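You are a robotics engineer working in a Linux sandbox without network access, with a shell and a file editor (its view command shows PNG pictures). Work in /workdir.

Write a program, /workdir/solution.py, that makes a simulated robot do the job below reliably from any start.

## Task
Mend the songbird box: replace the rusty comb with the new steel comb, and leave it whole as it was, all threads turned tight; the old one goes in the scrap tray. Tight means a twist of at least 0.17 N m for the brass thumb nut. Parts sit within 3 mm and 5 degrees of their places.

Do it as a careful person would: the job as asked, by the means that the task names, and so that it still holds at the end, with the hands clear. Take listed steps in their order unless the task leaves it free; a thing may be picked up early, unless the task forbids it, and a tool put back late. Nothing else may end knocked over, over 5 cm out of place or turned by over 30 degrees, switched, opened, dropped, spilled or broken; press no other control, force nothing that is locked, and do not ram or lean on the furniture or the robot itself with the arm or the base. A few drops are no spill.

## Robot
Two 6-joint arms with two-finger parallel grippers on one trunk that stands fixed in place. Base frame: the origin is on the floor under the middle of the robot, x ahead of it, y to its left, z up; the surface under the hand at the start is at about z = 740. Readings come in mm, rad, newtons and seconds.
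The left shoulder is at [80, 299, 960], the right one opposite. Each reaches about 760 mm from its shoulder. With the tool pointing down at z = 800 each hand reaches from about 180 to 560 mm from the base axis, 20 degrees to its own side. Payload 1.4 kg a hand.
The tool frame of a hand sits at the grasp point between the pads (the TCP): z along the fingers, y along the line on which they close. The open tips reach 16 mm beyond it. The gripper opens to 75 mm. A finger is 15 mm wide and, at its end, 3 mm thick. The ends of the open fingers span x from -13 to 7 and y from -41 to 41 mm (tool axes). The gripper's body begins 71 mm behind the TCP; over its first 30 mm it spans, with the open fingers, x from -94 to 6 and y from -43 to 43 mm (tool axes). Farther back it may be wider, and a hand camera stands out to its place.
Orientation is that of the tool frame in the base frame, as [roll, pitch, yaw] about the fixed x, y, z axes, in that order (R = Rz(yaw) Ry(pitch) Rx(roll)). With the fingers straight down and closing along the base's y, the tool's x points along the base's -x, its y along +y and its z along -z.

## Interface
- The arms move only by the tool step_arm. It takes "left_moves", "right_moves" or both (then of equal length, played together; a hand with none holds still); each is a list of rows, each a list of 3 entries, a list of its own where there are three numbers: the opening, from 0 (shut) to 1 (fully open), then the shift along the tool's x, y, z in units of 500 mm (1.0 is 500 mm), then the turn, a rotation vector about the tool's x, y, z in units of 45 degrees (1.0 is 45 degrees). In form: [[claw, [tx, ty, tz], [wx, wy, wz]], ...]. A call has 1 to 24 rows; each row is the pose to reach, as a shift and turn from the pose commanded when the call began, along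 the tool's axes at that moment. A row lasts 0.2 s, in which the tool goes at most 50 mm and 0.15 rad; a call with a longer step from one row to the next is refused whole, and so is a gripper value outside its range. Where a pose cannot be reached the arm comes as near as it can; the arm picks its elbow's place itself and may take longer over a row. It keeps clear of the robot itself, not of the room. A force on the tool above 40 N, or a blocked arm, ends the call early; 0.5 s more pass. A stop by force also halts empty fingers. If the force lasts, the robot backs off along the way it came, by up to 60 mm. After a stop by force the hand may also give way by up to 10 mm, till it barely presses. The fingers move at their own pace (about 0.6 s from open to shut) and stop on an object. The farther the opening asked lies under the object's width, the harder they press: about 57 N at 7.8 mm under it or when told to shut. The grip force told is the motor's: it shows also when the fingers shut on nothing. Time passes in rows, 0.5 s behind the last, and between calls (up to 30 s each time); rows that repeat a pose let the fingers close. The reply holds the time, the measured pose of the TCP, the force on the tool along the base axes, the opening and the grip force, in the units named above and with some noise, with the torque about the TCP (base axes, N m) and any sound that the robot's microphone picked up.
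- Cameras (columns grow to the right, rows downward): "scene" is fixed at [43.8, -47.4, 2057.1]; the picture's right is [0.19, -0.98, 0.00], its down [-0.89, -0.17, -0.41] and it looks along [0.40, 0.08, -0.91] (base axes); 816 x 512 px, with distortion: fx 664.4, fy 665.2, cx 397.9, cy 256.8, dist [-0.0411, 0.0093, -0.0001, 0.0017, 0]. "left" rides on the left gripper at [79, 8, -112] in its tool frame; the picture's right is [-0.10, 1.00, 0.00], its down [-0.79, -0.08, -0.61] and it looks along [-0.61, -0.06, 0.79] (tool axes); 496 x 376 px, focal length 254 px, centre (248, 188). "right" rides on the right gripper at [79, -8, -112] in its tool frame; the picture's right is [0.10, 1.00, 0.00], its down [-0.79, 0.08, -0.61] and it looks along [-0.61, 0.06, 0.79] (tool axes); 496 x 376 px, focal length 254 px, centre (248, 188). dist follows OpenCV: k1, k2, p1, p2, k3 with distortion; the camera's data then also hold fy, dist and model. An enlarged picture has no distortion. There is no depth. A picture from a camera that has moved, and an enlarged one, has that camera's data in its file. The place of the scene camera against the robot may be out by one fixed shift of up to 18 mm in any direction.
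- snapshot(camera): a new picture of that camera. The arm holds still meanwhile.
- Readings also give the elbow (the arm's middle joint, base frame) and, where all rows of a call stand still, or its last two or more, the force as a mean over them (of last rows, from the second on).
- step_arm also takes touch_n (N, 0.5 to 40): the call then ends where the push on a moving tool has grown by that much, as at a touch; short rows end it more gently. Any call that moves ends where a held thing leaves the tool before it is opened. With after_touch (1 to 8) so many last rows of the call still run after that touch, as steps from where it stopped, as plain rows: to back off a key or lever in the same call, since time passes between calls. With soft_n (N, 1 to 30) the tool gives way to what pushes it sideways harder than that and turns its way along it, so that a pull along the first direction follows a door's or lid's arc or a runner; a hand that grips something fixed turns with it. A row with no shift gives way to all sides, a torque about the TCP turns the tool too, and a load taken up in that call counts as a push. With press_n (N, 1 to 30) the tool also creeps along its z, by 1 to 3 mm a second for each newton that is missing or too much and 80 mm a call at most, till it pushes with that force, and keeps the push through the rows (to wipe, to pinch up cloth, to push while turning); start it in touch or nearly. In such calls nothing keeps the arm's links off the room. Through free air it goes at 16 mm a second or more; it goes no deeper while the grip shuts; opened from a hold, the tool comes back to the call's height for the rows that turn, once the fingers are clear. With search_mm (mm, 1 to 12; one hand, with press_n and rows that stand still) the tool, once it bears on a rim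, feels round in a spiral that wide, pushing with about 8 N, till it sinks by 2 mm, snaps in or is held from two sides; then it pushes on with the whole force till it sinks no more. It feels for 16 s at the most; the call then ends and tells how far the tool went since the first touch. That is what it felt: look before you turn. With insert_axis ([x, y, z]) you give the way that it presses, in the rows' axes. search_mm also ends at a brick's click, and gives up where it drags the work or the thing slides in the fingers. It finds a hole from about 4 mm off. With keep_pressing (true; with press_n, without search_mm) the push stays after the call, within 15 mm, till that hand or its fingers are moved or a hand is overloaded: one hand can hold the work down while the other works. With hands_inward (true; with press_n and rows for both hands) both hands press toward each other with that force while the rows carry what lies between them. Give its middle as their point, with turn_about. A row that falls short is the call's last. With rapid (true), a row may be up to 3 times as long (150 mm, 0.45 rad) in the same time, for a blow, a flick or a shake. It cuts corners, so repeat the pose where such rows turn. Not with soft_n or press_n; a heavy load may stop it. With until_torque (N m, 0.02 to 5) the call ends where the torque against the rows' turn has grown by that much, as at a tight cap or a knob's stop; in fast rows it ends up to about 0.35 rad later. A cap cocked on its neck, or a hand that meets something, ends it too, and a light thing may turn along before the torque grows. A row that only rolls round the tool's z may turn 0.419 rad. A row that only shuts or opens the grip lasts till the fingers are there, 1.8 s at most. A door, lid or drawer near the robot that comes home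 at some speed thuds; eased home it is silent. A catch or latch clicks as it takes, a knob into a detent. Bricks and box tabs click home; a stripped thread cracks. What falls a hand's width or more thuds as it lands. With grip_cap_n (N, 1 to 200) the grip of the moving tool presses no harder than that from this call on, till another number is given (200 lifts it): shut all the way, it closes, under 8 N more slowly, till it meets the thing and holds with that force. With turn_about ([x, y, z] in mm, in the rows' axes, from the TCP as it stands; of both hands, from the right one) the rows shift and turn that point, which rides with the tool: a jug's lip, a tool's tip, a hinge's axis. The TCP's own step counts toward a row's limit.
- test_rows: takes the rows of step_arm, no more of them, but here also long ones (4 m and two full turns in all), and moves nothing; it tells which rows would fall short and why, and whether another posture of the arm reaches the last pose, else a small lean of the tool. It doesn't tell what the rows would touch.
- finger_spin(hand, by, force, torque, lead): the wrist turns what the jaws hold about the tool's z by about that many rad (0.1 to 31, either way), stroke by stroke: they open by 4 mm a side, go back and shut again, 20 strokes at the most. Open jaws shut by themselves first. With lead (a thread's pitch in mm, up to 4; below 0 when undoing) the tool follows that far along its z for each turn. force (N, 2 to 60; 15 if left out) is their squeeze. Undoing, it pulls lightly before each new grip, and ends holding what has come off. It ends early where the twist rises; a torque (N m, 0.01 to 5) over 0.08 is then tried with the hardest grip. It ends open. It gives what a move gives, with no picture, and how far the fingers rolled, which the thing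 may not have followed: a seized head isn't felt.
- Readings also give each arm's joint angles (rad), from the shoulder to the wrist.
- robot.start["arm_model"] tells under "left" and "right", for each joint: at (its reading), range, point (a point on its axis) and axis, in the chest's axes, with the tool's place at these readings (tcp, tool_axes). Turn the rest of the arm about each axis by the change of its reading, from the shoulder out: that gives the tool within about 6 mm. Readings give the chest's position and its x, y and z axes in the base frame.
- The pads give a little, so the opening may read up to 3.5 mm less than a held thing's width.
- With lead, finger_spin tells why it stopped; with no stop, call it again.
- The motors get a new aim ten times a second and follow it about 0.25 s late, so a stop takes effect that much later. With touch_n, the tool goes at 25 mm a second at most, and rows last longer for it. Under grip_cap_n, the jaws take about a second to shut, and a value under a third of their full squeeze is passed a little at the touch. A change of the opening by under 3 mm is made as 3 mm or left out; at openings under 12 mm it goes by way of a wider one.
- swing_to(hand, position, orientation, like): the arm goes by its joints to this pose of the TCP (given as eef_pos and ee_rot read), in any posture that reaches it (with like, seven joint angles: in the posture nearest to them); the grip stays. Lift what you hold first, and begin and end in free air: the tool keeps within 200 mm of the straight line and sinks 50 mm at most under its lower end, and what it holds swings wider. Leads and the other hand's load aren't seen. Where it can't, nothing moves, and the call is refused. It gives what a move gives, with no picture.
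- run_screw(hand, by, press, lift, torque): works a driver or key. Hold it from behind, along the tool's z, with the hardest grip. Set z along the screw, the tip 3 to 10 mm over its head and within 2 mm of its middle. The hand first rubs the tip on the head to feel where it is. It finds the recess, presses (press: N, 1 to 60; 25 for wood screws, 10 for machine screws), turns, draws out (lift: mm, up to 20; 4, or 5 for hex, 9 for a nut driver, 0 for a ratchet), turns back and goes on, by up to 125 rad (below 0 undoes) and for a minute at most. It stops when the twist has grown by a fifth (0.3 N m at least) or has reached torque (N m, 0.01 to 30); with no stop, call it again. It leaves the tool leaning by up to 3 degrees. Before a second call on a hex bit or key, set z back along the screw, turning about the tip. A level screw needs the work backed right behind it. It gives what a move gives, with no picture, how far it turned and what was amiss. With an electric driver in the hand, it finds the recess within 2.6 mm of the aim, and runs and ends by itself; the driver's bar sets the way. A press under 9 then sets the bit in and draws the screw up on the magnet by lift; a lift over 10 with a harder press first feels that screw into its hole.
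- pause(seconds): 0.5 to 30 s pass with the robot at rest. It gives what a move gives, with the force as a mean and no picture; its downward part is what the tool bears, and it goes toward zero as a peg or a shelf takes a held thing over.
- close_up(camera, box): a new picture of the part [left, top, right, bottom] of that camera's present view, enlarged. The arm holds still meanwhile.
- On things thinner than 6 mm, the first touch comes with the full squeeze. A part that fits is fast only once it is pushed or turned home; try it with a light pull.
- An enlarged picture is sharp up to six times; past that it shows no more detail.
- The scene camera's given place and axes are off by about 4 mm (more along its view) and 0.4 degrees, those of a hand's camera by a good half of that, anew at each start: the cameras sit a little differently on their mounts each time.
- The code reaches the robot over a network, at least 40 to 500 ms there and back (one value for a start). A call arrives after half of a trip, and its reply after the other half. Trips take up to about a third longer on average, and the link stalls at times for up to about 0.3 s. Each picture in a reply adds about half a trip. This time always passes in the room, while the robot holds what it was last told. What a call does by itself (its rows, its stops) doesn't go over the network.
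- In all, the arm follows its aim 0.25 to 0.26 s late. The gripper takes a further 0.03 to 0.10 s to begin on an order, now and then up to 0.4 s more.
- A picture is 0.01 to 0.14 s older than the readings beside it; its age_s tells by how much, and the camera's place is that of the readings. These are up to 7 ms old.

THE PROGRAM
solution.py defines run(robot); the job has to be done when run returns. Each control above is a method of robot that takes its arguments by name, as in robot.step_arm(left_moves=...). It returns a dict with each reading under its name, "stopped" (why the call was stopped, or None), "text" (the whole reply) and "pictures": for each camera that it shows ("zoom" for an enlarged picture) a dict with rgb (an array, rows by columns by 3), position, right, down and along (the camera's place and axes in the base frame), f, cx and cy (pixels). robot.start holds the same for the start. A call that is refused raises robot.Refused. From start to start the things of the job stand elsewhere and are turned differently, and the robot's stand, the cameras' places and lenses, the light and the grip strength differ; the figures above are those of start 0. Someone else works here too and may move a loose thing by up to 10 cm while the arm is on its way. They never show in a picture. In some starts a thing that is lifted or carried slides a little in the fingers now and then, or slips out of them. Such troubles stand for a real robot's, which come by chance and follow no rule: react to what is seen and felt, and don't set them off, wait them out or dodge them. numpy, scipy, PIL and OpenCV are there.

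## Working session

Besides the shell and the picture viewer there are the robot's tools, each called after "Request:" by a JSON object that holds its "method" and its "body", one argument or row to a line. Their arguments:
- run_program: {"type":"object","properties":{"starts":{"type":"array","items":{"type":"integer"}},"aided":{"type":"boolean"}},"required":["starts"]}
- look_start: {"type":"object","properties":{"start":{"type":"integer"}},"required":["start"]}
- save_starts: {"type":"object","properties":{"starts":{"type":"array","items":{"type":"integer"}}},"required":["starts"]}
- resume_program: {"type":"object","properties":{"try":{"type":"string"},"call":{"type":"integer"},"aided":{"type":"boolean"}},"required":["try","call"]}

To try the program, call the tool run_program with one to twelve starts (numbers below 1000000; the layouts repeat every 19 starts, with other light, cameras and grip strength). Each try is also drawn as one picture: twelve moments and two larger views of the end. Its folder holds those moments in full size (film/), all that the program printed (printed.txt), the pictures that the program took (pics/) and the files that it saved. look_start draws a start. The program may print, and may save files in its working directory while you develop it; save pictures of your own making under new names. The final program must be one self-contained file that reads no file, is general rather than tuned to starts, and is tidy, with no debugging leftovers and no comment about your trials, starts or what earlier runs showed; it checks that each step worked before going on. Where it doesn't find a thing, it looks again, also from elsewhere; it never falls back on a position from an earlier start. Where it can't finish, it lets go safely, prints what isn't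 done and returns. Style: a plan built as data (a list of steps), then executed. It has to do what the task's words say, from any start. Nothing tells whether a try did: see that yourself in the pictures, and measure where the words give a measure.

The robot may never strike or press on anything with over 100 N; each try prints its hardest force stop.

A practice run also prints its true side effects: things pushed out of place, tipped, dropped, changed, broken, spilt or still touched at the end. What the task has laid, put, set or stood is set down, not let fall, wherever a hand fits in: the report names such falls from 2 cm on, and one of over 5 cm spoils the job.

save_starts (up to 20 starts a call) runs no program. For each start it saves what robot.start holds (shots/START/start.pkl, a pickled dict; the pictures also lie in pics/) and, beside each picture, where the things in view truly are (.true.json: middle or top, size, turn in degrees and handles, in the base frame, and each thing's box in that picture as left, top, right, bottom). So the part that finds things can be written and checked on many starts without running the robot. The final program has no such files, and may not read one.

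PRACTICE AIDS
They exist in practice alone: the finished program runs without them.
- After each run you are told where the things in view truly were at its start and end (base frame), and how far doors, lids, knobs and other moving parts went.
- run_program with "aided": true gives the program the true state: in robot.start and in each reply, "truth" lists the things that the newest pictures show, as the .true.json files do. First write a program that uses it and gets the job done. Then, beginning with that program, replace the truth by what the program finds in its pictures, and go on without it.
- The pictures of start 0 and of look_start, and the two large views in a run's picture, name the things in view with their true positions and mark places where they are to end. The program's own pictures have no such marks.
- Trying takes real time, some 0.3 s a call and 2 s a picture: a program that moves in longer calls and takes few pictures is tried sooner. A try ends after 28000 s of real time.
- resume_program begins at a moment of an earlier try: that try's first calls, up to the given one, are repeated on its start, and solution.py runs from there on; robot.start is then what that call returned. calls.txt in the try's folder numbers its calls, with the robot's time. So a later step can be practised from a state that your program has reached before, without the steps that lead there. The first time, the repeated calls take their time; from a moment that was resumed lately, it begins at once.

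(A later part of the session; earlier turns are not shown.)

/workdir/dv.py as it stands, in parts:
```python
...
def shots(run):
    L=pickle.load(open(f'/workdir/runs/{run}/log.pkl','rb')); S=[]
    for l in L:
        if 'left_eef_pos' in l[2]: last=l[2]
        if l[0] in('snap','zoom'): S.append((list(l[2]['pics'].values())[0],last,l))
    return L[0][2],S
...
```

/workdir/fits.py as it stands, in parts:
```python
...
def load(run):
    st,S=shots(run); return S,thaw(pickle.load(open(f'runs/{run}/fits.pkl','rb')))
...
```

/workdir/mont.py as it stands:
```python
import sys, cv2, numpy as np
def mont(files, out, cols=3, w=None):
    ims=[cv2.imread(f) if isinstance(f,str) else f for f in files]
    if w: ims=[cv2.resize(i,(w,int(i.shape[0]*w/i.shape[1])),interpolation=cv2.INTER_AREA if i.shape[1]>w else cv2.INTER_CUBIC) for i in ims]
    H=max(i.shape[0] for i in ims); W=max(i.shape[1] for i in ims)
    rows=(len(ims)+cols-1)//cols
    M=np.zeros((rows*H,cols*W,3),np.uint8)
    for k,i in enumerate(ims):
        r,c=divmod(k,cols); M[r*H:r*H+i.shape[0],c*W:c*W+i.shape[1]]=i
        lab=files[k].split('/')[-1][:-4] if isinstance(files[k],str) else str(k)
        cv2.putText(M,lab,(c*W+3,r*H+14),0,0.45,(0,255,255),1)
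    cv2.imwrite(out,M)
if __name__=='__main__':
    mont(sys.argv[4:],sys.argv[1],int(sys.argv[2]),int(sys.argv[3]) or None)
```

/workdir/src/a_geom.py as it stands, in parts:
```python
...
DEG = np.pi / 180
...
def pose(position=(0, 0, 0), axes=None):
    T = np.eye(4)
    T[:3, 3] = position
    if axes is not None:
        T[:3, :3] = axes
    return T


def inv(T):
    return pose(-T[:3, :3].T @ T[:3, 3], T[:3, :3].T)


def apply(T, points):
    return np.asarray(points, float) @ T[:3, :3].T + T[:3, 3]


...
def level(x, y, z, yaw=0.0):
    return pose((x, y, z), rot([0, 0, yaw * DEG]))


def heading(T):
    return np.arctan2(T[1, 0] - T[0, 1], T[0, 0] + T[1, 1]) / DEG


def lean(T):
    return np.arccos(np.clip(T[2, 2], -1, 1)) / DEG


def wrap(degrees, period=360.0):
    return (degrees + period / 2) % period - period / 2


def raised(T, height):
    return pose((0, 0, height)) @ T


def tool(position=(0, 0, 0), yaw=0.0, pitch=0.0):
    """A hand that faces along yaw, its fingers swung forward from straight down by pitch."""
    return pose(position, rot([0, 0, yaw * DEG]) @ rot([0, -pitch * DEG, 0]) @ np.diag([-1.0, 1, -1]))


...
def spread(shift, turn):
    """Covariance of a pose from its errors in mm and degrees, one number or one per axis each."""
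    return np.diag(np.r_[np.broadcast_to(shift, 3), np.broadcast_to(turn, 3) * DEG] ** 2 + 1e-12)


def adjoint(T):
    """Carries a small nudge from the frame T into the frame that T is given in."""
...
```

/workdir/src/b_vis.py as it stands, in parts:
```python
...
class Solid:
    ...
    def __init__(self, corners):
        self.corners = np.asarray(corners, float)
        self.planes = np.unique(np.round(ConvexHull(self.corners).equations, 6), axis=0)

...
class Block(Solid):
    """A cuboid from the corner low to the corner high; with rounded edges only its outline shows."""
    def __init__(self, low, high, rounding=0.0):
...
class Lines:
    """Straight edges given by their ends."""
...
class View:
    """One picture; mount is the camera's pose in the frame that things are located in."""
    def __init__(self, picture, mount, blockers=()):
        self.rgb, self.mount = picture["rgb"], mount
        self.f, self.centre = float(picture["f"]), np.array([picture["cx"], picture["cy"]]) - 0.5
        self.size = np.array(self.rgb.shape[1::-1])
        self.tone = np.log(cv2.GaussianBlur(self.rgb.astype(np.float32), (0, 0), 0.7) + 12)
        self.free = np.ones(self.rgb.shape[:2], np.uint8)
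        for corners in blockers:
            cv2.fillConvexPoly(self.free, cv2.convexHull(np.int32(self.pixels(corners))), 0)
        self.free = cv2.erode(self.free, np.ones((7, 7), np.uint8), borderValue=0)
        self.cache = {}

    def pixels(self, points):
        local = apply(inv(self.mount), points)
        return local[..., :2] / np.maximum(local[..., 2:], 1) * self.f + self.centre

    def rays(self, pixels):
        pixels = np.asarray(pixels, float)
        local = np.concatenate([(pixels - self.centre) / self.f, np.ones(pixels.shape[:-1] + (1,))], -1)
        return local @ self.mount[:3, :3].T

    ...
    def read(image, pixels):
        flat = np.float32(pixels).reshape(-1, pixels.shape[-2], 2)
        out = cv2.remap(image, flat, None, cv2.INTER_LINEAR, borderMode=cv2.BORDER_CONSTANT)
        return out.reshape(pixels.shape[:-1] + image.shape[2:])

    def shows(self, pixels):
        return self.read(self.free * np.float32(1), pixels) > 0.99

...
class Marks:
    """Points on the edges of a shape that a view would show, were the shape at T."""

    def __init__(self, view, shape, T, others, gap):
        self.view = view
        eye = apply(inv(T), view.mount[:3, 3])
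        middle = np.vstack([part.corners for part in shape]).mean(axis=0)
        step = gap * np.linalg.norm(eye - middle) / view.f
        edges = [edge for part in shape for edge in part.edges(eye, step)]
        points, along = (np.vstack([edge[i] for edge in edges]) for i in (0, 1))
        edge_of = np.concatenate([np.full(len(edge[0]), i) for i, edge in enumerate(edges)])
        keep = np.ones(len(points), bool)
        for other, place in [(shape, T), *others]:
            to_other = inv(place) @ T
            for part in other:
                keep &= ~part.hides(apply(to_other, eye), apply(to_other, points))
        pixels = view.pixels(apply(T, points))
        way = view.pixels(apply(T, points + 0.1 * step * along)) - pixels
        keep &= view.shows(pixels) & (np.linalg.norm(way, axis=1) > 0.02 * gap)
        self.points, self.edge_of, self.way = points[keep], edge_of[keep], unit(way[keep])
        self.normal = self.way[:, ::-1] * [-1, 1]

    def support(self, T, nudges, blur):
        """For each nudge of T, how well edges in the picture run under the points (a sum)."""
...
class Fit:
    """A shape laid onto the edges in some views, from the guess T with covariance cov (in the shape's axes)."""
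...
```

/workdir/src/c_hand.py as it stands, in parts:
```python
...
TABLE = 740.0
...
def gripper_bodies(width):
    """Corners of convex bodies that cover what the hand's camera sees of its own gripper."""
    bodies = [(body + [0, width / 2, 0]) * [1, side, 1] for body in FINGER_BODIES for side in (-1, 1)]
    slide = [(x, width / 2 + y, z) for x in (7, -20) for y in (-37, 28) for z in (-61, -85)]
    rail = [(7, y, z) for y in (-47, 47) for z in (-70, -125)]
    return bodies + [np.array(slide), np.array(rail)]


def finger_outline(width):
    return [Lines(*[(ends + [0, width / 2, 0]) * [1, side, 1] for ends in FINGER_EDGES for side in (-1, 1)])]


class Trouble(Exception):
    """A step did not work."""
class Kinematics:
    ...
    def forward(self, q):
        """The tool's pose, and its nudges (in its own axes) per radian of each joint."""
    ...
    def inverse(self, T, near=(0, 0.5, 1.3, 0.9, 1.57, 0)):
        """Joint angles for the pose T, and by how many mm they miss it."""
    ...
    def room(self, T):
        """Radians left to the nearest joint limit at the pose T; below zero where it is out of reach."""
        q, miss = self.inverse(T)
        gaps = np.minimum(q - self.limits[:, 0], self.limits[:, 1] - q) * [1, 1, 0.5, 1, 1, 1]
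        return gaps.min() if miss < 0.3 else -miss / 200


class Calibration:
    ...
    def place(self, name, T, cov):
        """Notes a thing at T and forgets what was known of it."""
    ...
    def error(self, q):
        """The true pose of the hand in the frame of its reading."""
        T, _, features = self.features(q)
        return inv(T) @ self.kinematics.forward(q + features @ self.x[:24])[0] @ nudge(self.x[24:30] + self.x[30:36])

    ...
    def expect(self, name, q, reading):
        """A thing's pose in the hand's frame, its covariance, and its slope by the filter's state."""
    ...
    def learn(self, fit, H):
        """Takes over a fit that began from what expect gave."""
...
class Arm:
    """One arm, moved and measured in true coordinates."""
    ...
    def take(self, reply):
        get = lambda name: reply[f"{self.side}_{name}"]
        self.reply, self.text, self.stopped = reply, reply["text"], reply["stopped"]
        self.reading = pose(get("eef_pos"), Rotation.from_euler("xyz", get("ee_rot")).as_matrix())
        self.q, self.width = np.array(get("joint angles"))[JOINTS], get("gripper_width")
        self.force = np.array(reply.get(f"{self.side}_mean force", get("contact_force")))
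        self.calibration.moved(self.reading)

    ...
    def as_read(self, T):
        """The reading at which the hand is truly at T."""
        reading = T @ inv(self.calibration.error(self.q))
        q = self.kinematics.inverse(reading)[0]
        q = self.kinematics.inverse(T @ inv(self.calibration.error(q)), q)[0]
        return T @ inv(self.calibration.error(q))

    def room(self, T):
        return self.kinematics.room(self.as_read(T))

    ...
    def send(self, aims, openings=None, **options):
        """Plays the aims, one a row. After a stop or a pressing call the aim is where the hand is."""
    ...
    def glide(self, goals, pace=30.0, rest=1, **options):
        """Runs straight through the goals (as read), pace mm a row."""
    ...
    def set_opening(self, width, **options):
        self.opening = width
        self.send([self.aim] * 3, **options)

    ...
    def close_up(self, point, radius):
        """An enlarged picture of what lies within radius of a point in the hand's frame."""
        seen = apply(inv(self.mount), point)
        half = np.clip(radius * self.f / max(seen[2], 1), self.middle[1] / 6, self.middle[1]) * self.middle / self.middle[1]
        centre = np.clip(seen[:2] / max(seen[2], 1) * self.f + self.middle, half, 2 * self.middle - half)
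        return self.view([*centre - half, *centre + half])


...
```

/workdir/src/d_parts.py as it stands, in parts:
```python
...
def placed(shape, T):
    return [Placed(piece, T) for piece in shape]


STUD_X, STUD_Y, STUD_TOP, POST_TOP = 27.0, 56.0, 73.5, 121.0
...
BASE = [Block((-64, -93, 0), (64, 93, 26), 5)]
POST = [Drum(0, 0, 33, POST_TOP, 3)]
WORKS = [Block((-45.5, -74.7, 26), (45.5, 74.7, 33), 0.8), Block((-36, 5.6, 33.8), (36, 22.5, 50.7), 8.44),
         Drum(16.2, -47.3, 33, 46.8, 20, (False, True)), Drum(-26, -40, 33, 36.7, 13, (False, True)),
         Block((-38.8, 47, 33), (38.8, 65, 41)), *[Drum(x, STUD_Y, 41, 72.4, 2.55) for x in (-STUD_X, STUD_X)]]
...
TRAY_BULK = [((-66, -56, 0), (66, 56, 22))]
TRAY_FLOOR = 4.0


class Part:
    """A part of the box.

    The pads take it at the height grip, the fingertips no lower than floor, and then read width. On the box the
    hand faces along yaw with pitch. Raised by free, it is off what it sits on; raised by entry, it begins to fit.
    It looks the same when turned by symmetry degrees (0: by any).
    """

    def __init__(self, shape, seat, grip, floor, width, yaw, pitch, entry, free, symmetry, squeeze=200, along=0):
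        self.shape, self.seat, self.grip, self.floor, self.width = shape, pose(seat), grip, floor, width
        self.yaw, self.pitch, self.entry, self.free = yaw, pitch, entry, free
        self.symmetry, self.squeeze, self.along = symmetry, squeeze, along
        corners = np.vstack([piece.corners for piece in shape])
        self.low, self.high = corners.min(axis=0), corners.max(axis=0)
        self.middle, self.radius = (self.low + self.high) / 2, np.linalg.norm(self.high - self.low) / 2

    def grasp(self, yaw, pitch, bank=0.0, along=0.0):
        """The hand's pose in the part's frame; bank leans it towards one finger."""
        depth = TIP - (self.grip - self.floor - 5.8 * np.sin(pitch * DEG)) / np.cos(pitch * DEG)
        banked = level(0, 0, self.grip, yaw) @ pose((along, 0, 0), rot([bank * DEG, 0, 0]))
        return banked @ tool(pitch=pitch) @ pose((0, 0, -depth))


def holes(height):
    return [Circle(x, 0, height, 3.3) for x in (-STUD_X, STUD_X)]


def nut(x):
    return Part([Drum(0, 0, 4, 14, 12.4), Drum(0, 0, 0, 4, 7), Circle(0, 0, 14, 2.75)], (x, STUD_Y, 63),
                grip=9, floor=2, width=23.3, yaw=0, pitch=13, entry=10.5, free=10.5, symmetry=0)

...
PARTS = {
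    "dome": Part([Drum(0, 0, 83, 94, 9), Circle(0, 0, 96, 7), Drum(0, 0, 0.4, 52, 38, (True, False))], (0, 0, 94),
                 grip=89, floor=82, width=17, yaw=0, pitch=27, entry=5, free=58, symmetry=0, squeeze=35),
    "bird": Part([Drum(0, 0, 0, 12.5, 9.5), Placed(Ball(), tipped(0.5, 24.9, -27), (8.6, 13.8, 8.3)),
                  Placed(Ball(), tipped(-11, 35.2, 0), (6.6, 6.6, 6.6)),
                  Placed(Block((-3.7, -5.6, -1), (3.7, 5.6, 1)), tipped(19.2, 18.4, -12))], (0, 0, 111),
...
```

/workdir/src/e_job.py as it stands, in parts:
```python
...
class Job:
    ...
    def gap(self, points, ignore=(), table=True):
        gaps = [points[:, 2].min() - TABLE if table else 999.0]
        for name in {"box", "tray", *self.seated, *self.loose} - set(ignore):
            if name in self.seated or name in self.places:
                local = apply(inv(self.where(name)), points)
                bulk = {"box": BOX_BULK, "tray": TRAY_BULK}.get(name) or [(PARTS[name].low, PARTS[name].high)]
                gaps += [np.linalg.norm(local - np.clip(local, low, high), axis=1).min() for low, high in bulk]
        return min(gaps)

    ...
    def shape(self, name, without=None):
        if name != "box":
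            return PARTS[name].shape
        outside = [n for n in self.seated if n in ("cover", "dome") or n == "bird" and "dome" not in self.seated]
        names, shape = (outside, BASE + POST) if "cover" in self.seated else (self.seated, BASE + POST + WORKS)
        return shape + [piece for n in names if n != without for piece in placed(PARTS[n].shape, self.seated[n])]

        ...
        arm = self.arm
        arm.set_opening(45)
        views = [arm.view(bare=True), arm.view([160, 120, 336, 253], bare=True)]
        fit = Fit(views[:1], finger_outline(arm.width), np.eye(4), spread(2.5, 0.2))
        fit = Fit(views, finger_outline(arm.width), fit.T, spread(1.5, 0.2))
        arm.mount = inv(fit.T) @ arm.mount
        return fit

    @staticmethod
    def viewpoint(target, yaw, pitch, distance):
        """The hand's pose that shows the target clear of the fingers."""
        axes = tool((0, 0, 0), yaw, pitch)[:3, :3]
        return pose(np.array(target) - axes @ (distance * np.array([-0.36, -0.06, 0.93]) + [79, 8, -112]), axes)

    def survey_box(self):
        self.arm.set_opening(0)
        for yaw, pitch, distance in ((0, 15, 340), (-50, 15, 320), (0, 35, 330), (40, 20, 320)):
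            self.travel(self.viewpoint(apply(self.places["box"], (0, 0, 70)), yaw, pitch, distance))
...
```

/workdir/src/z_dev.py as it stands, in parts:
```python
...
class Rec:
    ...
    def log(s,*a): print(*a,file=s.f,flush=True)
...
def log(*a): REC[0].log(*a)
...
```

View /workdir/v/a.png

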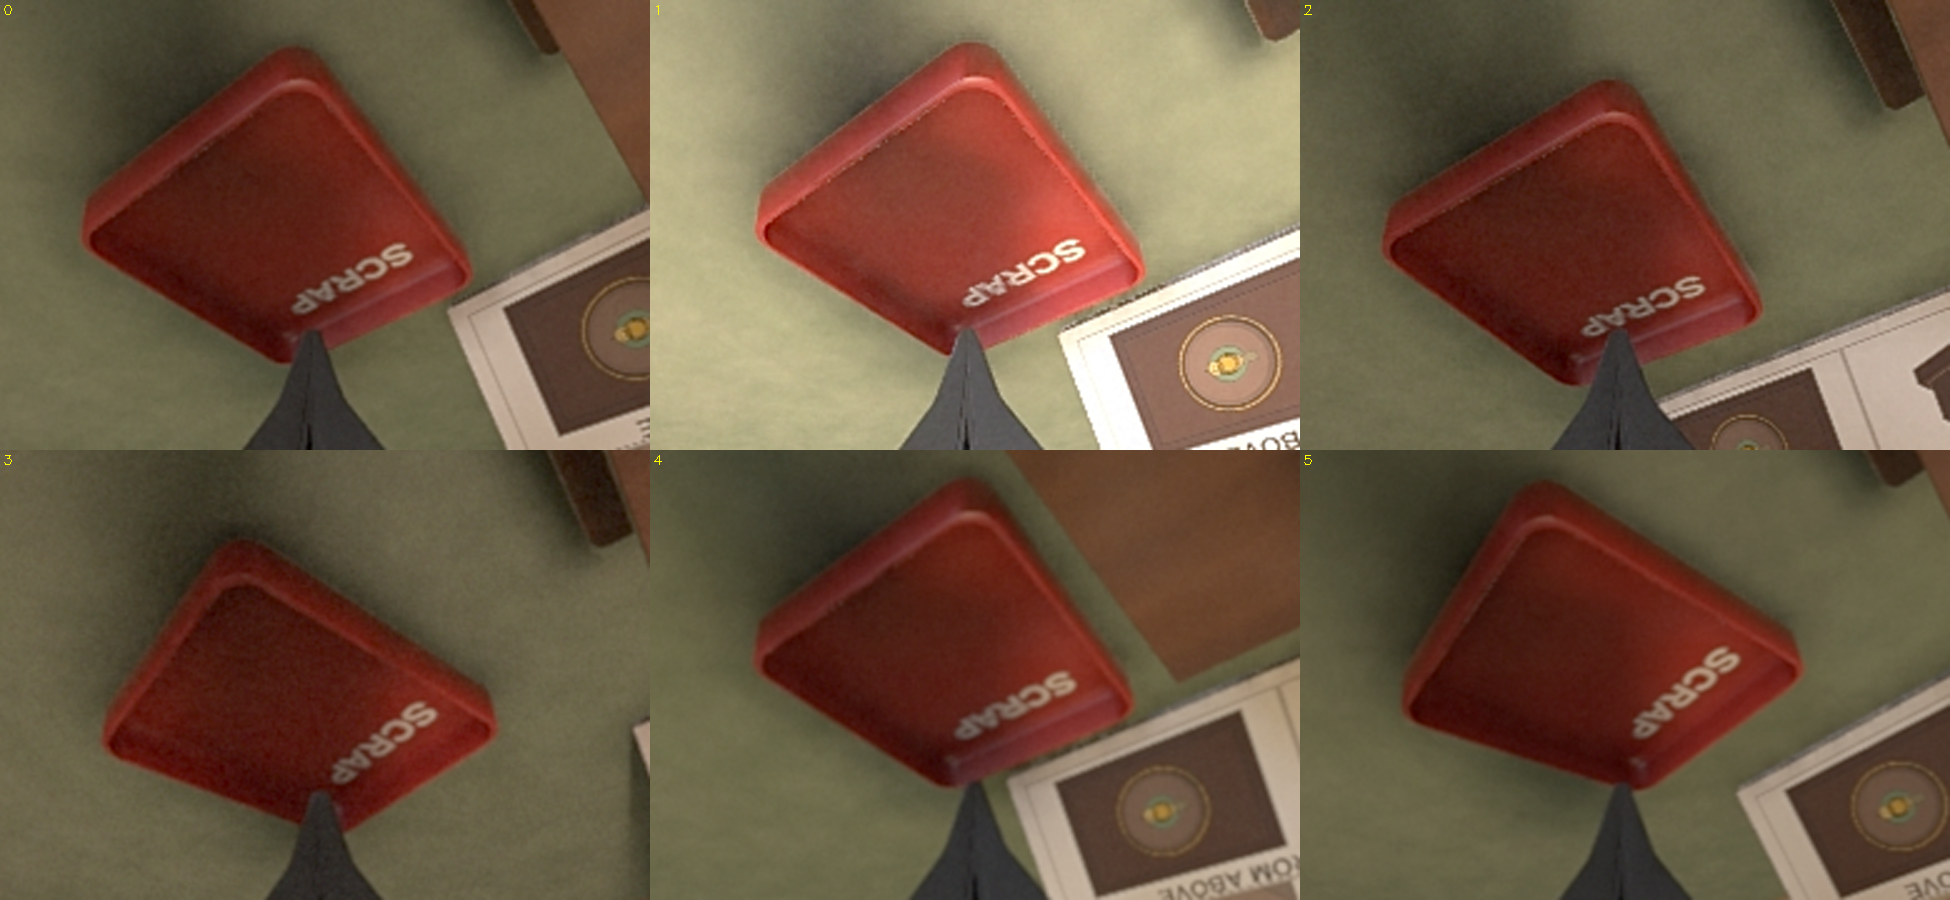

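```bash
cd /workdir && cat > t3.py <<'E'
from dv import *
import sys
TRAY=[Block((-65,-55,0),(65,55,22),4),Lines(*[[(-50,y,22),(50,y,22)] for y in(-51,51)],*[[(x,-40,22),(x,40,22)] for x in(-61,61)])]
def scan(view,hand,shape,symmetry,height,centre,reach,count=4):
    corners=np.vstack([p.corners for p in shape]); radius=np.linalg.norm(corners[:,:2],axis=1).max()
    eye=apply(hand,view.mount[:3,3]); found=[]
    n=int(np.ceil(2*reach/130)); tile=2*reach/n
    for i,j in np.ndindex(n,n):
        c=np.r_[np.array(centre[:2])+(np.array([i,j])+0.5)*tile-reach,height]
        scale=np.linalg.norm(c-eye)/view.f
        slack=max(radius/13,1.3*scale)
        g=np.arange(-tile/2,tile/2,1.4*slack); shifts=np.stack(np.meshgrid(g,g,[0]),-1).reshape(-1,3)
        px=view.pixels(apply(inv(hand),c+shifts))
        keep=view.shows(px)&(np.linalg.norm((c+shifts)[:,:2]-[80,299],axis=1)<690)
        if not keep.any(): continue
        shifts=shifts[keep]; c0=c+shifts.mean(0); shifts=shifts-shifts.mean(0)
        for yaw in np.linspace(-symmetry/2,symmetry/2,int(symmetry*DEG*radius/(2*slack))+1,endpoint=False):
            T=level(*c0,yaw); m=Marks(view,shape,inv(hand)@T,(),2*slack/scale,whole=True)
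            v=m.support(inv(hand)@T,np.c_[shifts@T[:3,:3],0*shifts],round(slack/scale*2)/2)/len(m.points)
            k=v.argmax(); found.append((v[k],level(*(c0+shifts[k]),yaw),slack))
    found.sort(key=lambda f:-f[0]); out=[]
    for f in found:
        if all(np.linalg.norm(f[1][:3,3]-o[1][:3,3])>radius/2 or abs(wrap(heading(f[1])-heading(o[1]),symmetry or 1))>25 for o in out): out.append(f)
        if len(out)==count: break
    return out
class FakeRobot: pass
def setup(n):
    st,S=shots(f'018_start{n}'); st=dict(st); st['pictures']=st['pics']; r=FakeRobot(); r.start=st
    job=Job(r); a=job.arm
    a.take(S[0][1]); vs=[View(S[i][0],a.mount) for i in(0,1)]
    fit=Fit(vs[:1],finger_outline(a.width),np.eye(4),spread(2.5,0.2)); fit=Fit(vs,finger_outline(a.width),fit.T,spread(1.5,0.2)); a.mount=inv(fit.T)@a.mount
    def view(i,extra=()):
        a.take(S[i][1]); return View(S[i][0],a.mount,gripper_bodies(a.width)+[apply(inv(a.T),e) for e in extra])
    try: truth=pickle.load(open(f'runs/018_start{n}/truth.pkl','rb'))
    except: 
        truth={}
        for l in pickle.load(open(f'runs/018_start{n}/log.pkl','rb')):
            for t in l[2].get('truth') or []:
                if 'centre' in t: truth[t['name']]=t
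    return job,view,truth,S
def txt(T): return f'({T[0,3]:.0f},{T[1,3]:.0f},{T[2,3]:.0f},{heading(T):.0f}|{lean(T):.0f})'
if __name__=='__main__':
  for n in (21,27,29,30,32,33,34,35,36,37,22,28):
    job,view,truth,S=setup(n); a=job.arm
    v=view(3); t=time.time(); c=scan(v,a.T,job.shape('box'),180,740,(520,200),260)
    print(n,'box',truth['songbird box']['centre'][:2],[f'{f[0]:.2f}'+txt(f[1]) for f in c],f'{time.time()-t:.1f}s')
    job.calibration.place('box',c[0][1],spread((40,40,0.3),(0.03,0.03,10)))
    T=inv(a.T)@c[0][1]; f=Fit([v],job.shape('box'),T,spread((10,10,10),(3,3,5))); print('    fit',f.share,txt(a.T@f.T))
E
python - <<'E'
s=open('/workdir/src/b_vis.py').read()
s=s.replace("def __init__(self, view, shape, T, others, gap):","def __init__(self, view, shape, T, others, gap, whole=False):")
s=s.replace("keep &= view.shows(pixels) & (np","keep &= (whole or view.shows(pixels)) & (np")
open('/workdir/src/b_vis.py','w').write(s)
E
python t3.py
```

```text
21 box [530.0, 140.0] ['0.89(497,154,740,-4|0)', '0.49(497,154,740,21|0)', '0.45(497,142,740,-30|0)', '0.42(497,154,740,64|0)'] 1.2s
    fit 0.7045278369527533 (513,142,720,-1|3)
27 box [530.0, 140.0] ['0.82(544,130,740,4|0)', '0.52(544,118,740,-21|0)', '0.48(544,130,740,30|0)', '0.46(544,130,740,-64|0)'] 1.1s
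    fit 0.6343806913402341 (538,127,745,1|3)
29 box [530.0, 140.0] ['0.91(532,142,740,-4|0)', '0.53(532,142,740,21|0)', '0.45(532,142,740,-64|0)', '0.42(604,-12,740,-21|0)'] 1.1s
    fit 0.694938051826404 (535,143,736,1|1)
30 box [530.0, 190.0] ['0.74(544,177,740,-4|0)', '0.43(556,177,740,21|0)', '0.38(532,154,740,-30|0)', '0.34(544,177,740,-56|0)'] 1.2s
    fit 0.7140831617980462 (543,174,752,-1|3)
32 box [530.0, 140.0] ['0.81(544,130,740,-4|0)', '0.46(544,130,740,21|0)', '0.43(544,130,740,-64|0)', '0.38(650,319,740,4|0)'] 1.2s
    fit 0.6034229373274226 (538,132,745,-2|2)
33 box [530.0, 190.0] ['0.93(509,189,740,-4|0)', '0.55(509,200,740,21|0)', '0.47(509,189,740,64|0)', '0.46(746,319,740,13|0)'] 1.2s
    fit 0.6768207735662024 (520,185,724,-0|3)
34 box [530.0, 190.0] ['0.89(509,189,740,-4|0)', '0.47(509,177,740,-30|0)', '0.45(509,189,740,64|0)', '0.40(769,319,740,-81|0)'] 1.1s
    fit 0.6553914696139098 (518,183,726,-3|2)
35 box [480.0, 190.0] ['1.01(474,189,740,4|0)', '0.60(462,189,740,-21|0)', '0.51(474,189,740,64|0)', '0.46(698,307,740,13|0)'] 1.5s
    fit 0.6692074444067085 (473,183,731,2|4)
36 box [530.0, 190.0] ['0.85(497,200,740,4|0)', '0.68(497,189,740,-21|0)', '0.42(746,319,740,-81|0)', '0.41(734,296,740,13|0)'] 1.1s
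    fit 0.7206754471252962 (511,193,719,-2|3)
37 box [530.0, 190.0] ['0.65(568,177,740,-13|0)', '0.47(568,177,740,13|0)', '0.38(674,-36,740,-81|0)', '0.38(674,-36,740,64|0)'] 1.1s
    fit 0.6564239757547904 (554,183,758,-2|4)
22 box [530.0, 140.0] ['0.79(486,154,740,-4|0)', '0.47(486,142,740,-30|0)', '0.38(486,154,740,21|0)', '0.35(568,130,740,-13|0)'] 1.1s
    fit 0.6517756774820764 (511,143,715,-3|3)
28 box [480.0, 240.0] ['0.98(462,236,740,-4|0)', '0.58(556,70,740,73|0)', '0.47(462,248,740,21|0)', '0.41(462,236,740,-30|0)'] 1.1s
    fit 0.6697551624646388 (467,240,723,-1|3)
```

```bash
cd /workdir && mkdir -p old && cp -r src old/src_ctx2 && cp e5.py old/ && rm src/e_job.py && python - <<'E'
s=open('src/d_parts.py').read()
i=s.index('BOX_BULK'); j=s.index('    def grasp(')
s=s[:i]+'''TRAY_FLOOR = 4.0


class Thing:
    """A shape that looks the same when turned by symmetry degrees (0: by any); bulk lists the cuboids it fills."""

    def __init__(self, shape, symmetry, bulk=None):
        self.shape, self.symmetry = shape, symmetry
        corners = np.vstack([piece.corners for piece in shape])
        self.low, self.high = corners.min(axis=0), corners.max(axis=0)
        self.middle, self.radius = (self.low + self.high) / 2, np.linalg.norm(self.high - self.low) / 2
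        self.bulk = bulk or [(self.low, self.high)]

    def gap(self, T, points):
        """The least distance from the points to the thing at T."""
        local = apply(inv(T), points)
        return min(np.linalg.norm(local - np.clip(local, low, high), axis=1).min() for low, high in self.bulk)


class Part(Thing):
    """A part of the box.

    The pads take it at the height grip, the fingertips no lower than floor, and then read width. On the box the
    hand faces along yaw with pitch. Raised by free, it is off what it sits on; raised by entry, it begins to fit.
    """

    def __init__(self, shape, seat, grip, floor, width, yaw, pitch, entry, free, symmetry, squeeze=200, along=0):
        super().__init__(shape, symmetry)
        self.seat, self.grip, self.floor, self.width = pose(seat), grip, floor, width
        self.yaw, self.pitch, self.entry, self.free = yaw, pitch, entry, free
        self.squeeze, self.along = squeeze, along

'''+s[j:]
s=s.rstrip('\n')+'''
THINGS = {
    "box": Thing(BASE + POST + WORKS, 180, [((-64, -93, 0), (64, 93, 26)), ((-45, -75, 0), (45, 75, 54)),
                                            ((-30, 53, 0), (30, 59, STUD_TOP)), ((-3, -3, 0), (3, 3, POST_TOP))]),
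    "tray": Thing([Block((-65, -55, 0), (65, 55, 22), 4), Lines(*[[(-50, y, 22), (50, y, 22)] for y in (-51, 51)],
                                                                *[[(x, -40, 22), (x, 40, 22)] for x in (-61, 61)])], 180),
    **PARTS,
}
'''
s=s.replace('\n\n\n\n','\n\n\n')
open('src/d_parts.py','w').write(s)
s=open('src/c_hand.py').read().rstrip('\n')+'\n'
open('src/c_hand.py','w').write(s)
E
cat > src/e_bench.py <<'E'


# ---------------------------------------------------------------- moving among the things

NEAR_EDGE = 200.0
REACH = 690.0


def box_points(low, high, step=16):
    grid = np.meshgrid(*[np.linspace(a, b, int((b - a) / step) + 2) for a, b in zip(low, high)])
    return np.stack(grid, axis=-1).reshape(-1, 3)


def hand_points(width):
    """Points that fill the hand: fingers, body and camera."""
    fingers = [a + share * (b - a) for body in gripper_bodies(width)[:4] for a in body for b in body for share in (0, 0.4)]
    return np.vstack([np.unique(np.round(fingers), axis=0), box_points((-94, -45, -190), (6, 45, -71), 24),
                      box_points((6, -20, -150), (105, 36, -92), 20)])


def facing(hand):
    """The heading of a hand, as tool takes it."""
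    return np.arctan2(-hand[0, 1], hand[1, 1]) / DEG


class Bench:
    """What is where, and how the left hand gets about between it all.

    Each thing is seated on the box, lying by itself, held or lost.
    """

    def __init__(self, robot):
        self.robot, self.arm = robot, Arm(robot, "left")
        self.calibration, self.places = self.arm.calibration, self.arm.calibration.places
        self.shoulder = self.arm.kinematics.points[0, :2]
        self.seated = {name: part.seat for name, part in PARTS.items() if name != "steel comb"}
        self.lying, self.lost = set(), {}
        self.held, self.hold = None, None
        self.outlines = {}

    def where(self, name):
        return self.places["box"] @ self.seated[name] if name in self.seated else self.places[name]

    def known(self):
        return self.lying | set(self.seated if "box" in self.lying else ())

    def lose(self, name, point):
        self.lying.discard(name)
        self.seated.pop(name, None)
        self.lost[name] = np.array(point[:3])

    def bearing(self, point):
        return np.arctan2(*(point[:2] - self.shoulder)[::-1]) / DEG

    def gap(self, points, ignore=()):
        return min([THINGS[name].gap(self.where(name), points) for name in self.known() - set(ignore)], default=999.0)

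    def cloud(self, hands, width):
        """Points that fill the hand at each of these poses."""
        if round(width) not in self.outlines:
            self.outlines[round(width)] = hand_points(width)
        return np.vstack([apply(hand, self.outlines[round(width)]) for hand in hands])

    def clearance(self, hands):
        """The least gap between the hand, with what it holds, at these poses and the table or the things on it."""
        points = self.cloud(hands, self.arm.opening)
        if self.held:
            load = box_points(PARTS[self.held].low, PARTS[self.held].high)
            points = np.vstack([points, *[apply(hand @ self.hold, load) for hand in hands]])
        return min(self.gap(points), points[:, 2].min() - TABLE)

    def travel(self, goal, least=0.0):
        """Goes to a pose in free air, over whatever stands between and at least so high over the table."""
        arm, kinematics = self.arm, self.arm.kinematics
        ends = [arm.T, goal]
        if self.lost:
            least = max(least, 150.0)
        for height in np.arange(max(min(T[2, 3] for T in ends), TABLE + least), TABLE + 340, 15):
            first, last = (kinematics.inverse(arm.as_read(raised(T, max(0, height - T[2, 3]))))[0] for T in ends)
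            joints = np.linspace(first, last, int(np.abs((last - first) * [2, 2, 2, 1, 1, 1]).max() / 0.12) + 2)
            path = [kinematics.forward(q)[0] for q in joints]
            if self.clearance([T @ self.calibration.error(q) for T, q in zip(path, joints)]) > 22:
                break
        arm.glide(path + [arm.as_read(goal)], pace=40)
        self.check()

    def check(self):
        """Raises where the last move lost what the hand held or was stopped."""
        arm, name = self.arm, self.held
        if name and arm.stopped:
            arm.send([arm.aim] * 3)
            arm.stopped = arm.stopped or "a move was cut short"
        if name and abs(arm.width - PARTS[name].width) > 4:
            self.held = None
            self.lose(name, (arm.T @ self.hold)[:3, 3])
            raise Trouble(f"the {name} slipped out of the fingers")
        if arm.stopped:
            raise Trouble(f"the arm was stopped: {arm.stopped}")
E
cat > src/f_look.py <<'E'


# ---------------------------------------------------------------- seeing and finding

OUTLOOKS = [(560, 220, 500), (580, 440, 380), (560, 20, 400), (560, 240, 340), (350, 440, 380), (350, 220, 380),
            (350, 0, 380), (420, 600, 380)]


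class Lookout(Bench):
    def shape(self, name, without=None):
        """A thing's shape; the box's includes those of its parts that show."""
        if name != "box":
            return THINGS[name].shape
        outside = [n for n in self.seated if n in ("cover", "dome") or n == "bird" and "dome" not in self.seated]
        names, shape = (outside, BASE + POST) if "cover" in self.seated else (self.seated, BASE + POST + WORKS)
        return shape + [piece for n in names if n != without for piece in placed(PARTS[n].shape, self.seated[n])]

    def pictures(self, name, focus=None, radius=55):
        """Views of a thing: a close-up of a small one; of a large one the whole picture and a close-up of focus."""
        arm, thing = self.arm, THINGS[name]
        T, cov, _ = self.calibration.expect(name, arm.q, arm.reading)
        if thing.radius < 60:
            return [arm.close_up(apply(T, thing.middle), thing.radius + 6 + 2 * np.sqrt(cov[0, 0] + cov[1, 1]))]
        return [arm.view()] + ([] if focus is None else [arm.close_up(apply(T, focus), radius)])

    def sight(self, name, views, without=None, least=0.36):
        """Lays a thing's shape onto the views and, if it fits, corrects its place and the hand's."""
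        arm = self.arm
        T, cov, H = self.calibration.expect(name, arm.q, arm.reading)
        others = [(PARTS[self.held].shape, self.hold)] if self.held else []
        if without:
            others.append((PARTS[without].shape, T @ self.seated[without]))
        fit = Fit(views, self.shape(name, without), T, cov, others)
        fit.good = fit.share > least and fit.count > 40
        if fit.good:
            self.calibration.learn(fit, H)
        return fit

    def expect_at_place(self, name, views):
        if not self.sight(name, views).good:
            self.lose(name, self.places[name][:3, 3])
            raise Trouble(f"the {name} is not where it was")

    def look_at(self, name):
        """Looks at a thing where it is, on the box or off it."""
        if name in self.seated:
            self.expect_at_place("box", self.pictures("box", apply(self.seated[name], (0, 0, PARTS[name].grip))))
        else:
            self.expect_at_place(name, self.pictures(name))

    def inspect(self, views=None):
        """Measures how the held part sits in the fingers, which it may have slid in."""
        arm, part = self.arm, PARTS[self.held]
        views = views or [arm.view() if part.radius > 60 else arm.close_up(apply(self.hold, part.middle), part.radius + 8)]
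        carry = adjoint(inv(self.hold) @ pose((0, 0, 10)))
        roll = spread(0, (0, 0, 4 if self.held == "bird" else 0))
        fit, slid, far = (Fit(views, part.shape, self.hold, carry @ cov @ carry.T + roll) for cov in (
            spread((0.8, 0.5, 0.8), 0.35), spread((3, 1, 3), (1.5, 5, 1.5)), spread((6, 1, 6), (2, 15, 2))))
        for other in (slid, far):
            if other.score > fit.score + 0.1 * other.count:
                fit = other
        if fit.share > 0.36:
            self.hold = fit.T
        return fit

    def learn_camera(self):
        """Finds where the hand's camera sits from the outline of the fingers."""
        arm = self.arm
        arm.set_opening(45)
        views = [arm.view(bare=True), arm.view([160, 120, 336, 253], bare=True)]
        fit = Fit(views[:1], finger_outline(arm.width), np.eye(4), spread(2.5, 0.2))
        fit = Fit(views, finger_outline(arm.width), fit.T, spread(1.5, 0.2))
        if fit.share < 0.45:
            raise Trouble("the hand's camera does not show the fingers")
        arm.mount = inv(fit.T) @ arm.mount
        return fit

    def view_from(self, target, distance, turn=0.0, pitch=20.0):
        """Goes where the camera shows the target clear of the fingers, as nearly as asked as the arm can."""
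        options = [(abs(p - pitch) + abs(d - distance) / 5 + abs(t - turn) / 2, p, d, t) for p in range(0, 46, 5)
                   for d in distance * np.array([0.8, 1, 1.2, 1.5]) for t in {turn, turn / 2, 0}]
        for _, p, d, t in sorted(options):
            axes = tool((0, 0, 0), self.bearing(target) + t, p)[:3, :3]
            hand = pose(target - axes @ (d * np.array([-0.36, -0.06, 0.93]) + [79, 8, -112]), axes)
            if hand[0, 3] < 600 and hand[2, 3] > TABLE + (130 if self.lost else 0) and self.arm.room(hand) > 0.05 \
                    and self.clearance([hand]) > 30:
                self.travel(hand)
                return True
        return False

    def scan(self, name, view, centre, count=4):
        """The likeliest distinct poses of a thing that lies on the table round centre, by the edges in the view."""
        thing, shape, back = THINGS[name], self.shape(name), inv(self.arm.T)
        radius = np.linalg.norm(np.maximum(thing.high, -thing.low)[:2])
        rows, tile = [], 130
        for i, j in np.ndindex(5, 5):
            middle = np.r_[centre[:2] + (np.array([i, j]) - 2) * tile, TABLE + 4 * (name == "steel comb")]
            scale = np.linalg.norm(apply(back, middle) - view.mount[:3, 3]) / view.f
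            slack = max(radius / 13, 1.3 * scale)
            steps = np.arange(-tile / 2, tile / 2, 1.4 * slack)
            spots = middle + np.stack(np.meshgrid(steps, steps, [0]), axis=-1).reshape(-1, 3)
            spots = spots[view.shows(view.pixels(apply(back, spots))) & (spots[:, 0] > NEAR_EDGE - 30)
                          & (np.linalg.norm(spots[:, :2] - self.shoulder, axis=1) < REACH)]
            turns = int(thing.symmetry * DEG * radius / (2 * slack)) + 1 if len(spots) else 0
            for yaw in np.linspace(-thing.symmetry / 2, thing.symmetry / 2, turns, endpoint=False):
                T = level(*spots.mean(axis=0), yaw)
                marks = Marks(view, shape, back @ T, (), 2 * slack / scale, whole=True)
                value = marks.support(back @ T, np.c_[apply(inv(T), spots), 0 * spots], round(2 * slack / scale) / 2)
                rows.append((value.max() / (len(marks.points) + 1), level(*spots[value.argmax()], yaw)))
        found = []
        for _, T in sorted(rows, key=lambda row: -row[0])[:200]:
            if all(np.linalg.norm(T[:3, 3] - other[:3, 3]) > radius / 2
                   or abs(wrap(heading(T) - heading(other), thing.symmetry or 1)) > 25 for other in found):
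                found.append(T)
        return found[:count]

    def masked_view(self):
        """A picture in which the things whose places are known are blanked out."""
        back = inv(self.arm.T)
        hidden = [apply(back @ self.where(name), box_points(low, high, 999))
                  for name in self.known() for low, high in THINGS[name].bulk]
        if self.held:
            hidden.append(apply(self.hold, box_points(PARTS[self.held].low, PARTS[self.held].high, 999)))
        view = self.arm.view()
        view.blank([corners for corners in hidden if apply(inv(view.mount), corners)[:, 2].min() > 30])
        return view

    def confirm(self, name, guesses):
        """Takes the guess that a closer look bears out best, if any is borne out."""
        arm, thing, back = self.arm, THINGS[name], inv(self.arm.T)
        cov = spread((4, 4, 5), (7, 7, 6)) if name in PARTS else spread((10, 10, 10), (3, 3, 5))
        fits, views = [], {}
        for T in guesses:
            point = apply(back @ T, thing.middle)
            near = next((key for key in views if np.linalg.norm(point - key) < 15), tuple(point))
            if near not in views:
                views[near] = arm.close_up(point, 1.2 * thing.radius + 25)
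            fits.append(Fit([views[near]], self.shape(name), back @ T, cov))
            log("    guess", txt(T), "->", txt(arm.T @ fits[-1].T), round(fits[-1].share, 2), fits[-1].count) #dev
        fit = max(fits, key=lambda fit: fit.share * (fit.count > 60), default=None)
        if not fit or fit.share < 0.42 or fit.count <= 60:
            return False
        T = arm.T @ fit.T
        if name in PARTS:
            self.calibration.place(name, T, spread((4, 4, 5), 4))
        else:
            self.calibration.place(name, level(*T[:2, 3], TABLE, heading(T)), spread((30, 30, 0.3), (0.03, 0.03, 8)))
        return self.sight(name, fit.views, least=0.42).good

    def find(self, name):
        """Searches the table for a thing, first where it was last, and checks the find from another side."""
        last = self.lost.setdefault(name, None)
        outlooks = OUTLOOKS if last is None else [(*last[:2], 400)] + sorted(
            OUTLOOKS, key=lambda outlook: np.linalg.norm(last[:2] - outlook[:2]))
        if not self.held:
            self.arm.opening = 0
        for x, y, distance in outlooks:
            target = np.array([x, y, TABLE])
            if not self.view_from(target, distance, pitch=np.interp(x, (300, 560), (5, 25))):
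                continue
            if self.confirm(name, self.scan(name, self.masked_view(), target)):
                self.lying.add(name)
                del self.lost[name]
                middle = apply(self.places[name], THINGS[name].middle)
                self.view_from(middle, 190 + THINGS[name].radius * 1.1, turn=30 if middle[1] < self.shoulder[1] else -30)
                if self.sight(name, self.pictures(name), least=0.42).good:
                    return
                self.lose(name, middle)
        raise Trouble(f"the {name} is nowhere to be seen")

    def survey_box(self):
        """Looks at the box from several sides, which also shows how the hand is off its readings."""
        for turn, pitch in ((-40, 15), (10, 35), (55, 20)):
            self.view_from(apply(self.places["box"], (0, 0, 70)), 325, turn, pitch)
            self.look_at("box")
E
python - <<'E'
s=open('/workdir/src/b_vis.py').read()
s=s.replace('''        self.free = np.ones(self.rgb.shape[:2], np.uint8)
        for corners in blockers:
            cv2.fillConvexPoly(self.free, cv2.convexHull(np.int32(self.pixels(corners))), 0)
        self.free = cv2.erode(self.free, np.ones((7, 7), np.uint8), borderValue=0)
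        self.cache = {}
''','''        self.free, self.cache = np.ones(self.rgb.shape[:2], np.uint8), {}
        self.blank(blockers)

    def blank(self, bodies):
        """Leaves out what these convex bodies, given by their corners, cover."""
        free = np.ones_like(self.free)
        for corners in bodies:
            cv2.fillConvexPoly(free, cv2.convexHull(np.int32(self.pixels(corners))), 0)
        self.free &= cv2.erode(free, np.ones((7, 7), np.uint8), borderValue=0)
''')
i=s.index('    def rays('); j=s.index('    @staticmethod\n    def read(')
s=s[:i]+s[j:]
open('/workdir/src/b_vis.py','w').write(s)
E
cat > t3.py <<'E'
"offline finder test on the 018 pictures (close-ups imitated by the logged ones)"
from dv import *
import sys
def log(*a): print(*a)
def txt(T): return f'({T[0,3]:.0f},{T[1,3]:.0f},{T[2,3]:.0f},{heading(T):.0f}|{lean(T):.0f})'
class FakeRobot: pass
def setup(n):
    st,S=shots(f'018_start{n}'); st=dict(st); st['pictures']=st['pics']; r=FakeRobot(); r.start=st
    job=Lookout(r); a=job.arm
    a.take(S[0][1]); vs=[View(S[i][0],a.mount) for i in(0,1)]
    fit=Fit(vs[:1],finger_outline(a.width),np.eye(4),spread(2.5,0.2)); fit=Fit(vs,finger_outline(a.width),fit.T,spread(1.5,0.2)); a.mount=inv(fit.T)@a.mount
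    def at(i):
        a.take(S[i][1]); a.view=lambda *x,**k: View(S[i][0],a.mount,gripper_bodies(a.width)); return a.view()
    truth={}
    for l in pickle.load(open(f'runs/018_start{n}/log.pkl','rb')):
        for t in l[2].get('truth') or []:
            if 'centre' in t: truth[t['name']]=t
    return job,at,truth,S
if __name__=='__main__':
  for n in eval(sys.argv[1]) if len(sys.argv)>1 else (21,27,29,30,32,33,34,35,36,37,22,28):
    job,at,truth,S=setup(n); a=job.arm; _log=log; log=lambda *a:None
    at(3); ok=job.confirm('box',job.scan('box',job.masked_view(),np.array([560,220]))); job.lying.add('box')
    sh=[round(job.sight('box',[at(i)]).share,2) for i in (2,4,3)]
    print(n,'box',ok,truth['songbird box']['centre'][:2],txt(job.places['box']),sh)
    at(3); t=truth['scrap tray']; c=job.scan('tray',job.masked_view(),np.array([560,220])); ok=job.confirm('tray',c)
    print('   tray',t['centre'][:2],t['yaw']+90,[txt(x) for x in c[:2]],ok,ok and txt(job.places['tray']))
    job.lying.add('tray')
    t=truth['steel comb']; C=level(*t['centre'][:2],0,t['yaw']+90)@pose((0,11.7,0)); print('   comb',txt(C),t['tilt'],t['centre'][2]-6.5)
    for i in (3,2,5):
        at(i); t0=time.time(); c=job.scan('steel comb',job.masked_view(),np.array([560,220 if i==3 else 440]),6); print('      ',i,[txt(x) for x in c],f'{time.time()-t0:.1f}s')
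    at(6); ok=job.confirm('steel comb',c[:4]); 
    if ok: f=job.sight('steel comb',[at(8)]); print('      ->',txt(job.places['steel comb']),round(f.share,2))
    else: print('      -> FAIL')
E
python t3.py
```

```text
Traceback (most recent call last):
  File "/workdir/t3.py", line 22, in <module>
    at(3); ok=job.confirm('box',job.scan('box',job.masked_view(),np.array([560,220]))); job.lying.add('box')
              ~~~~~~~~~~~^^^^^^^^^^^^^^^^^^^^^^^^^^^^^^^^^^^^^^^^^^^^^^^^^^^^^^^^^^^^^
  File "/workdir/src/f_look.py", line 139, in confirm
    log("    guess", txt(T), "->", txt(arm.T @ fits[-1].T), round(fits[-1].share, 2), fits[-1].count) #dev
    ^^^
NameError: name 'log' is not defined
```

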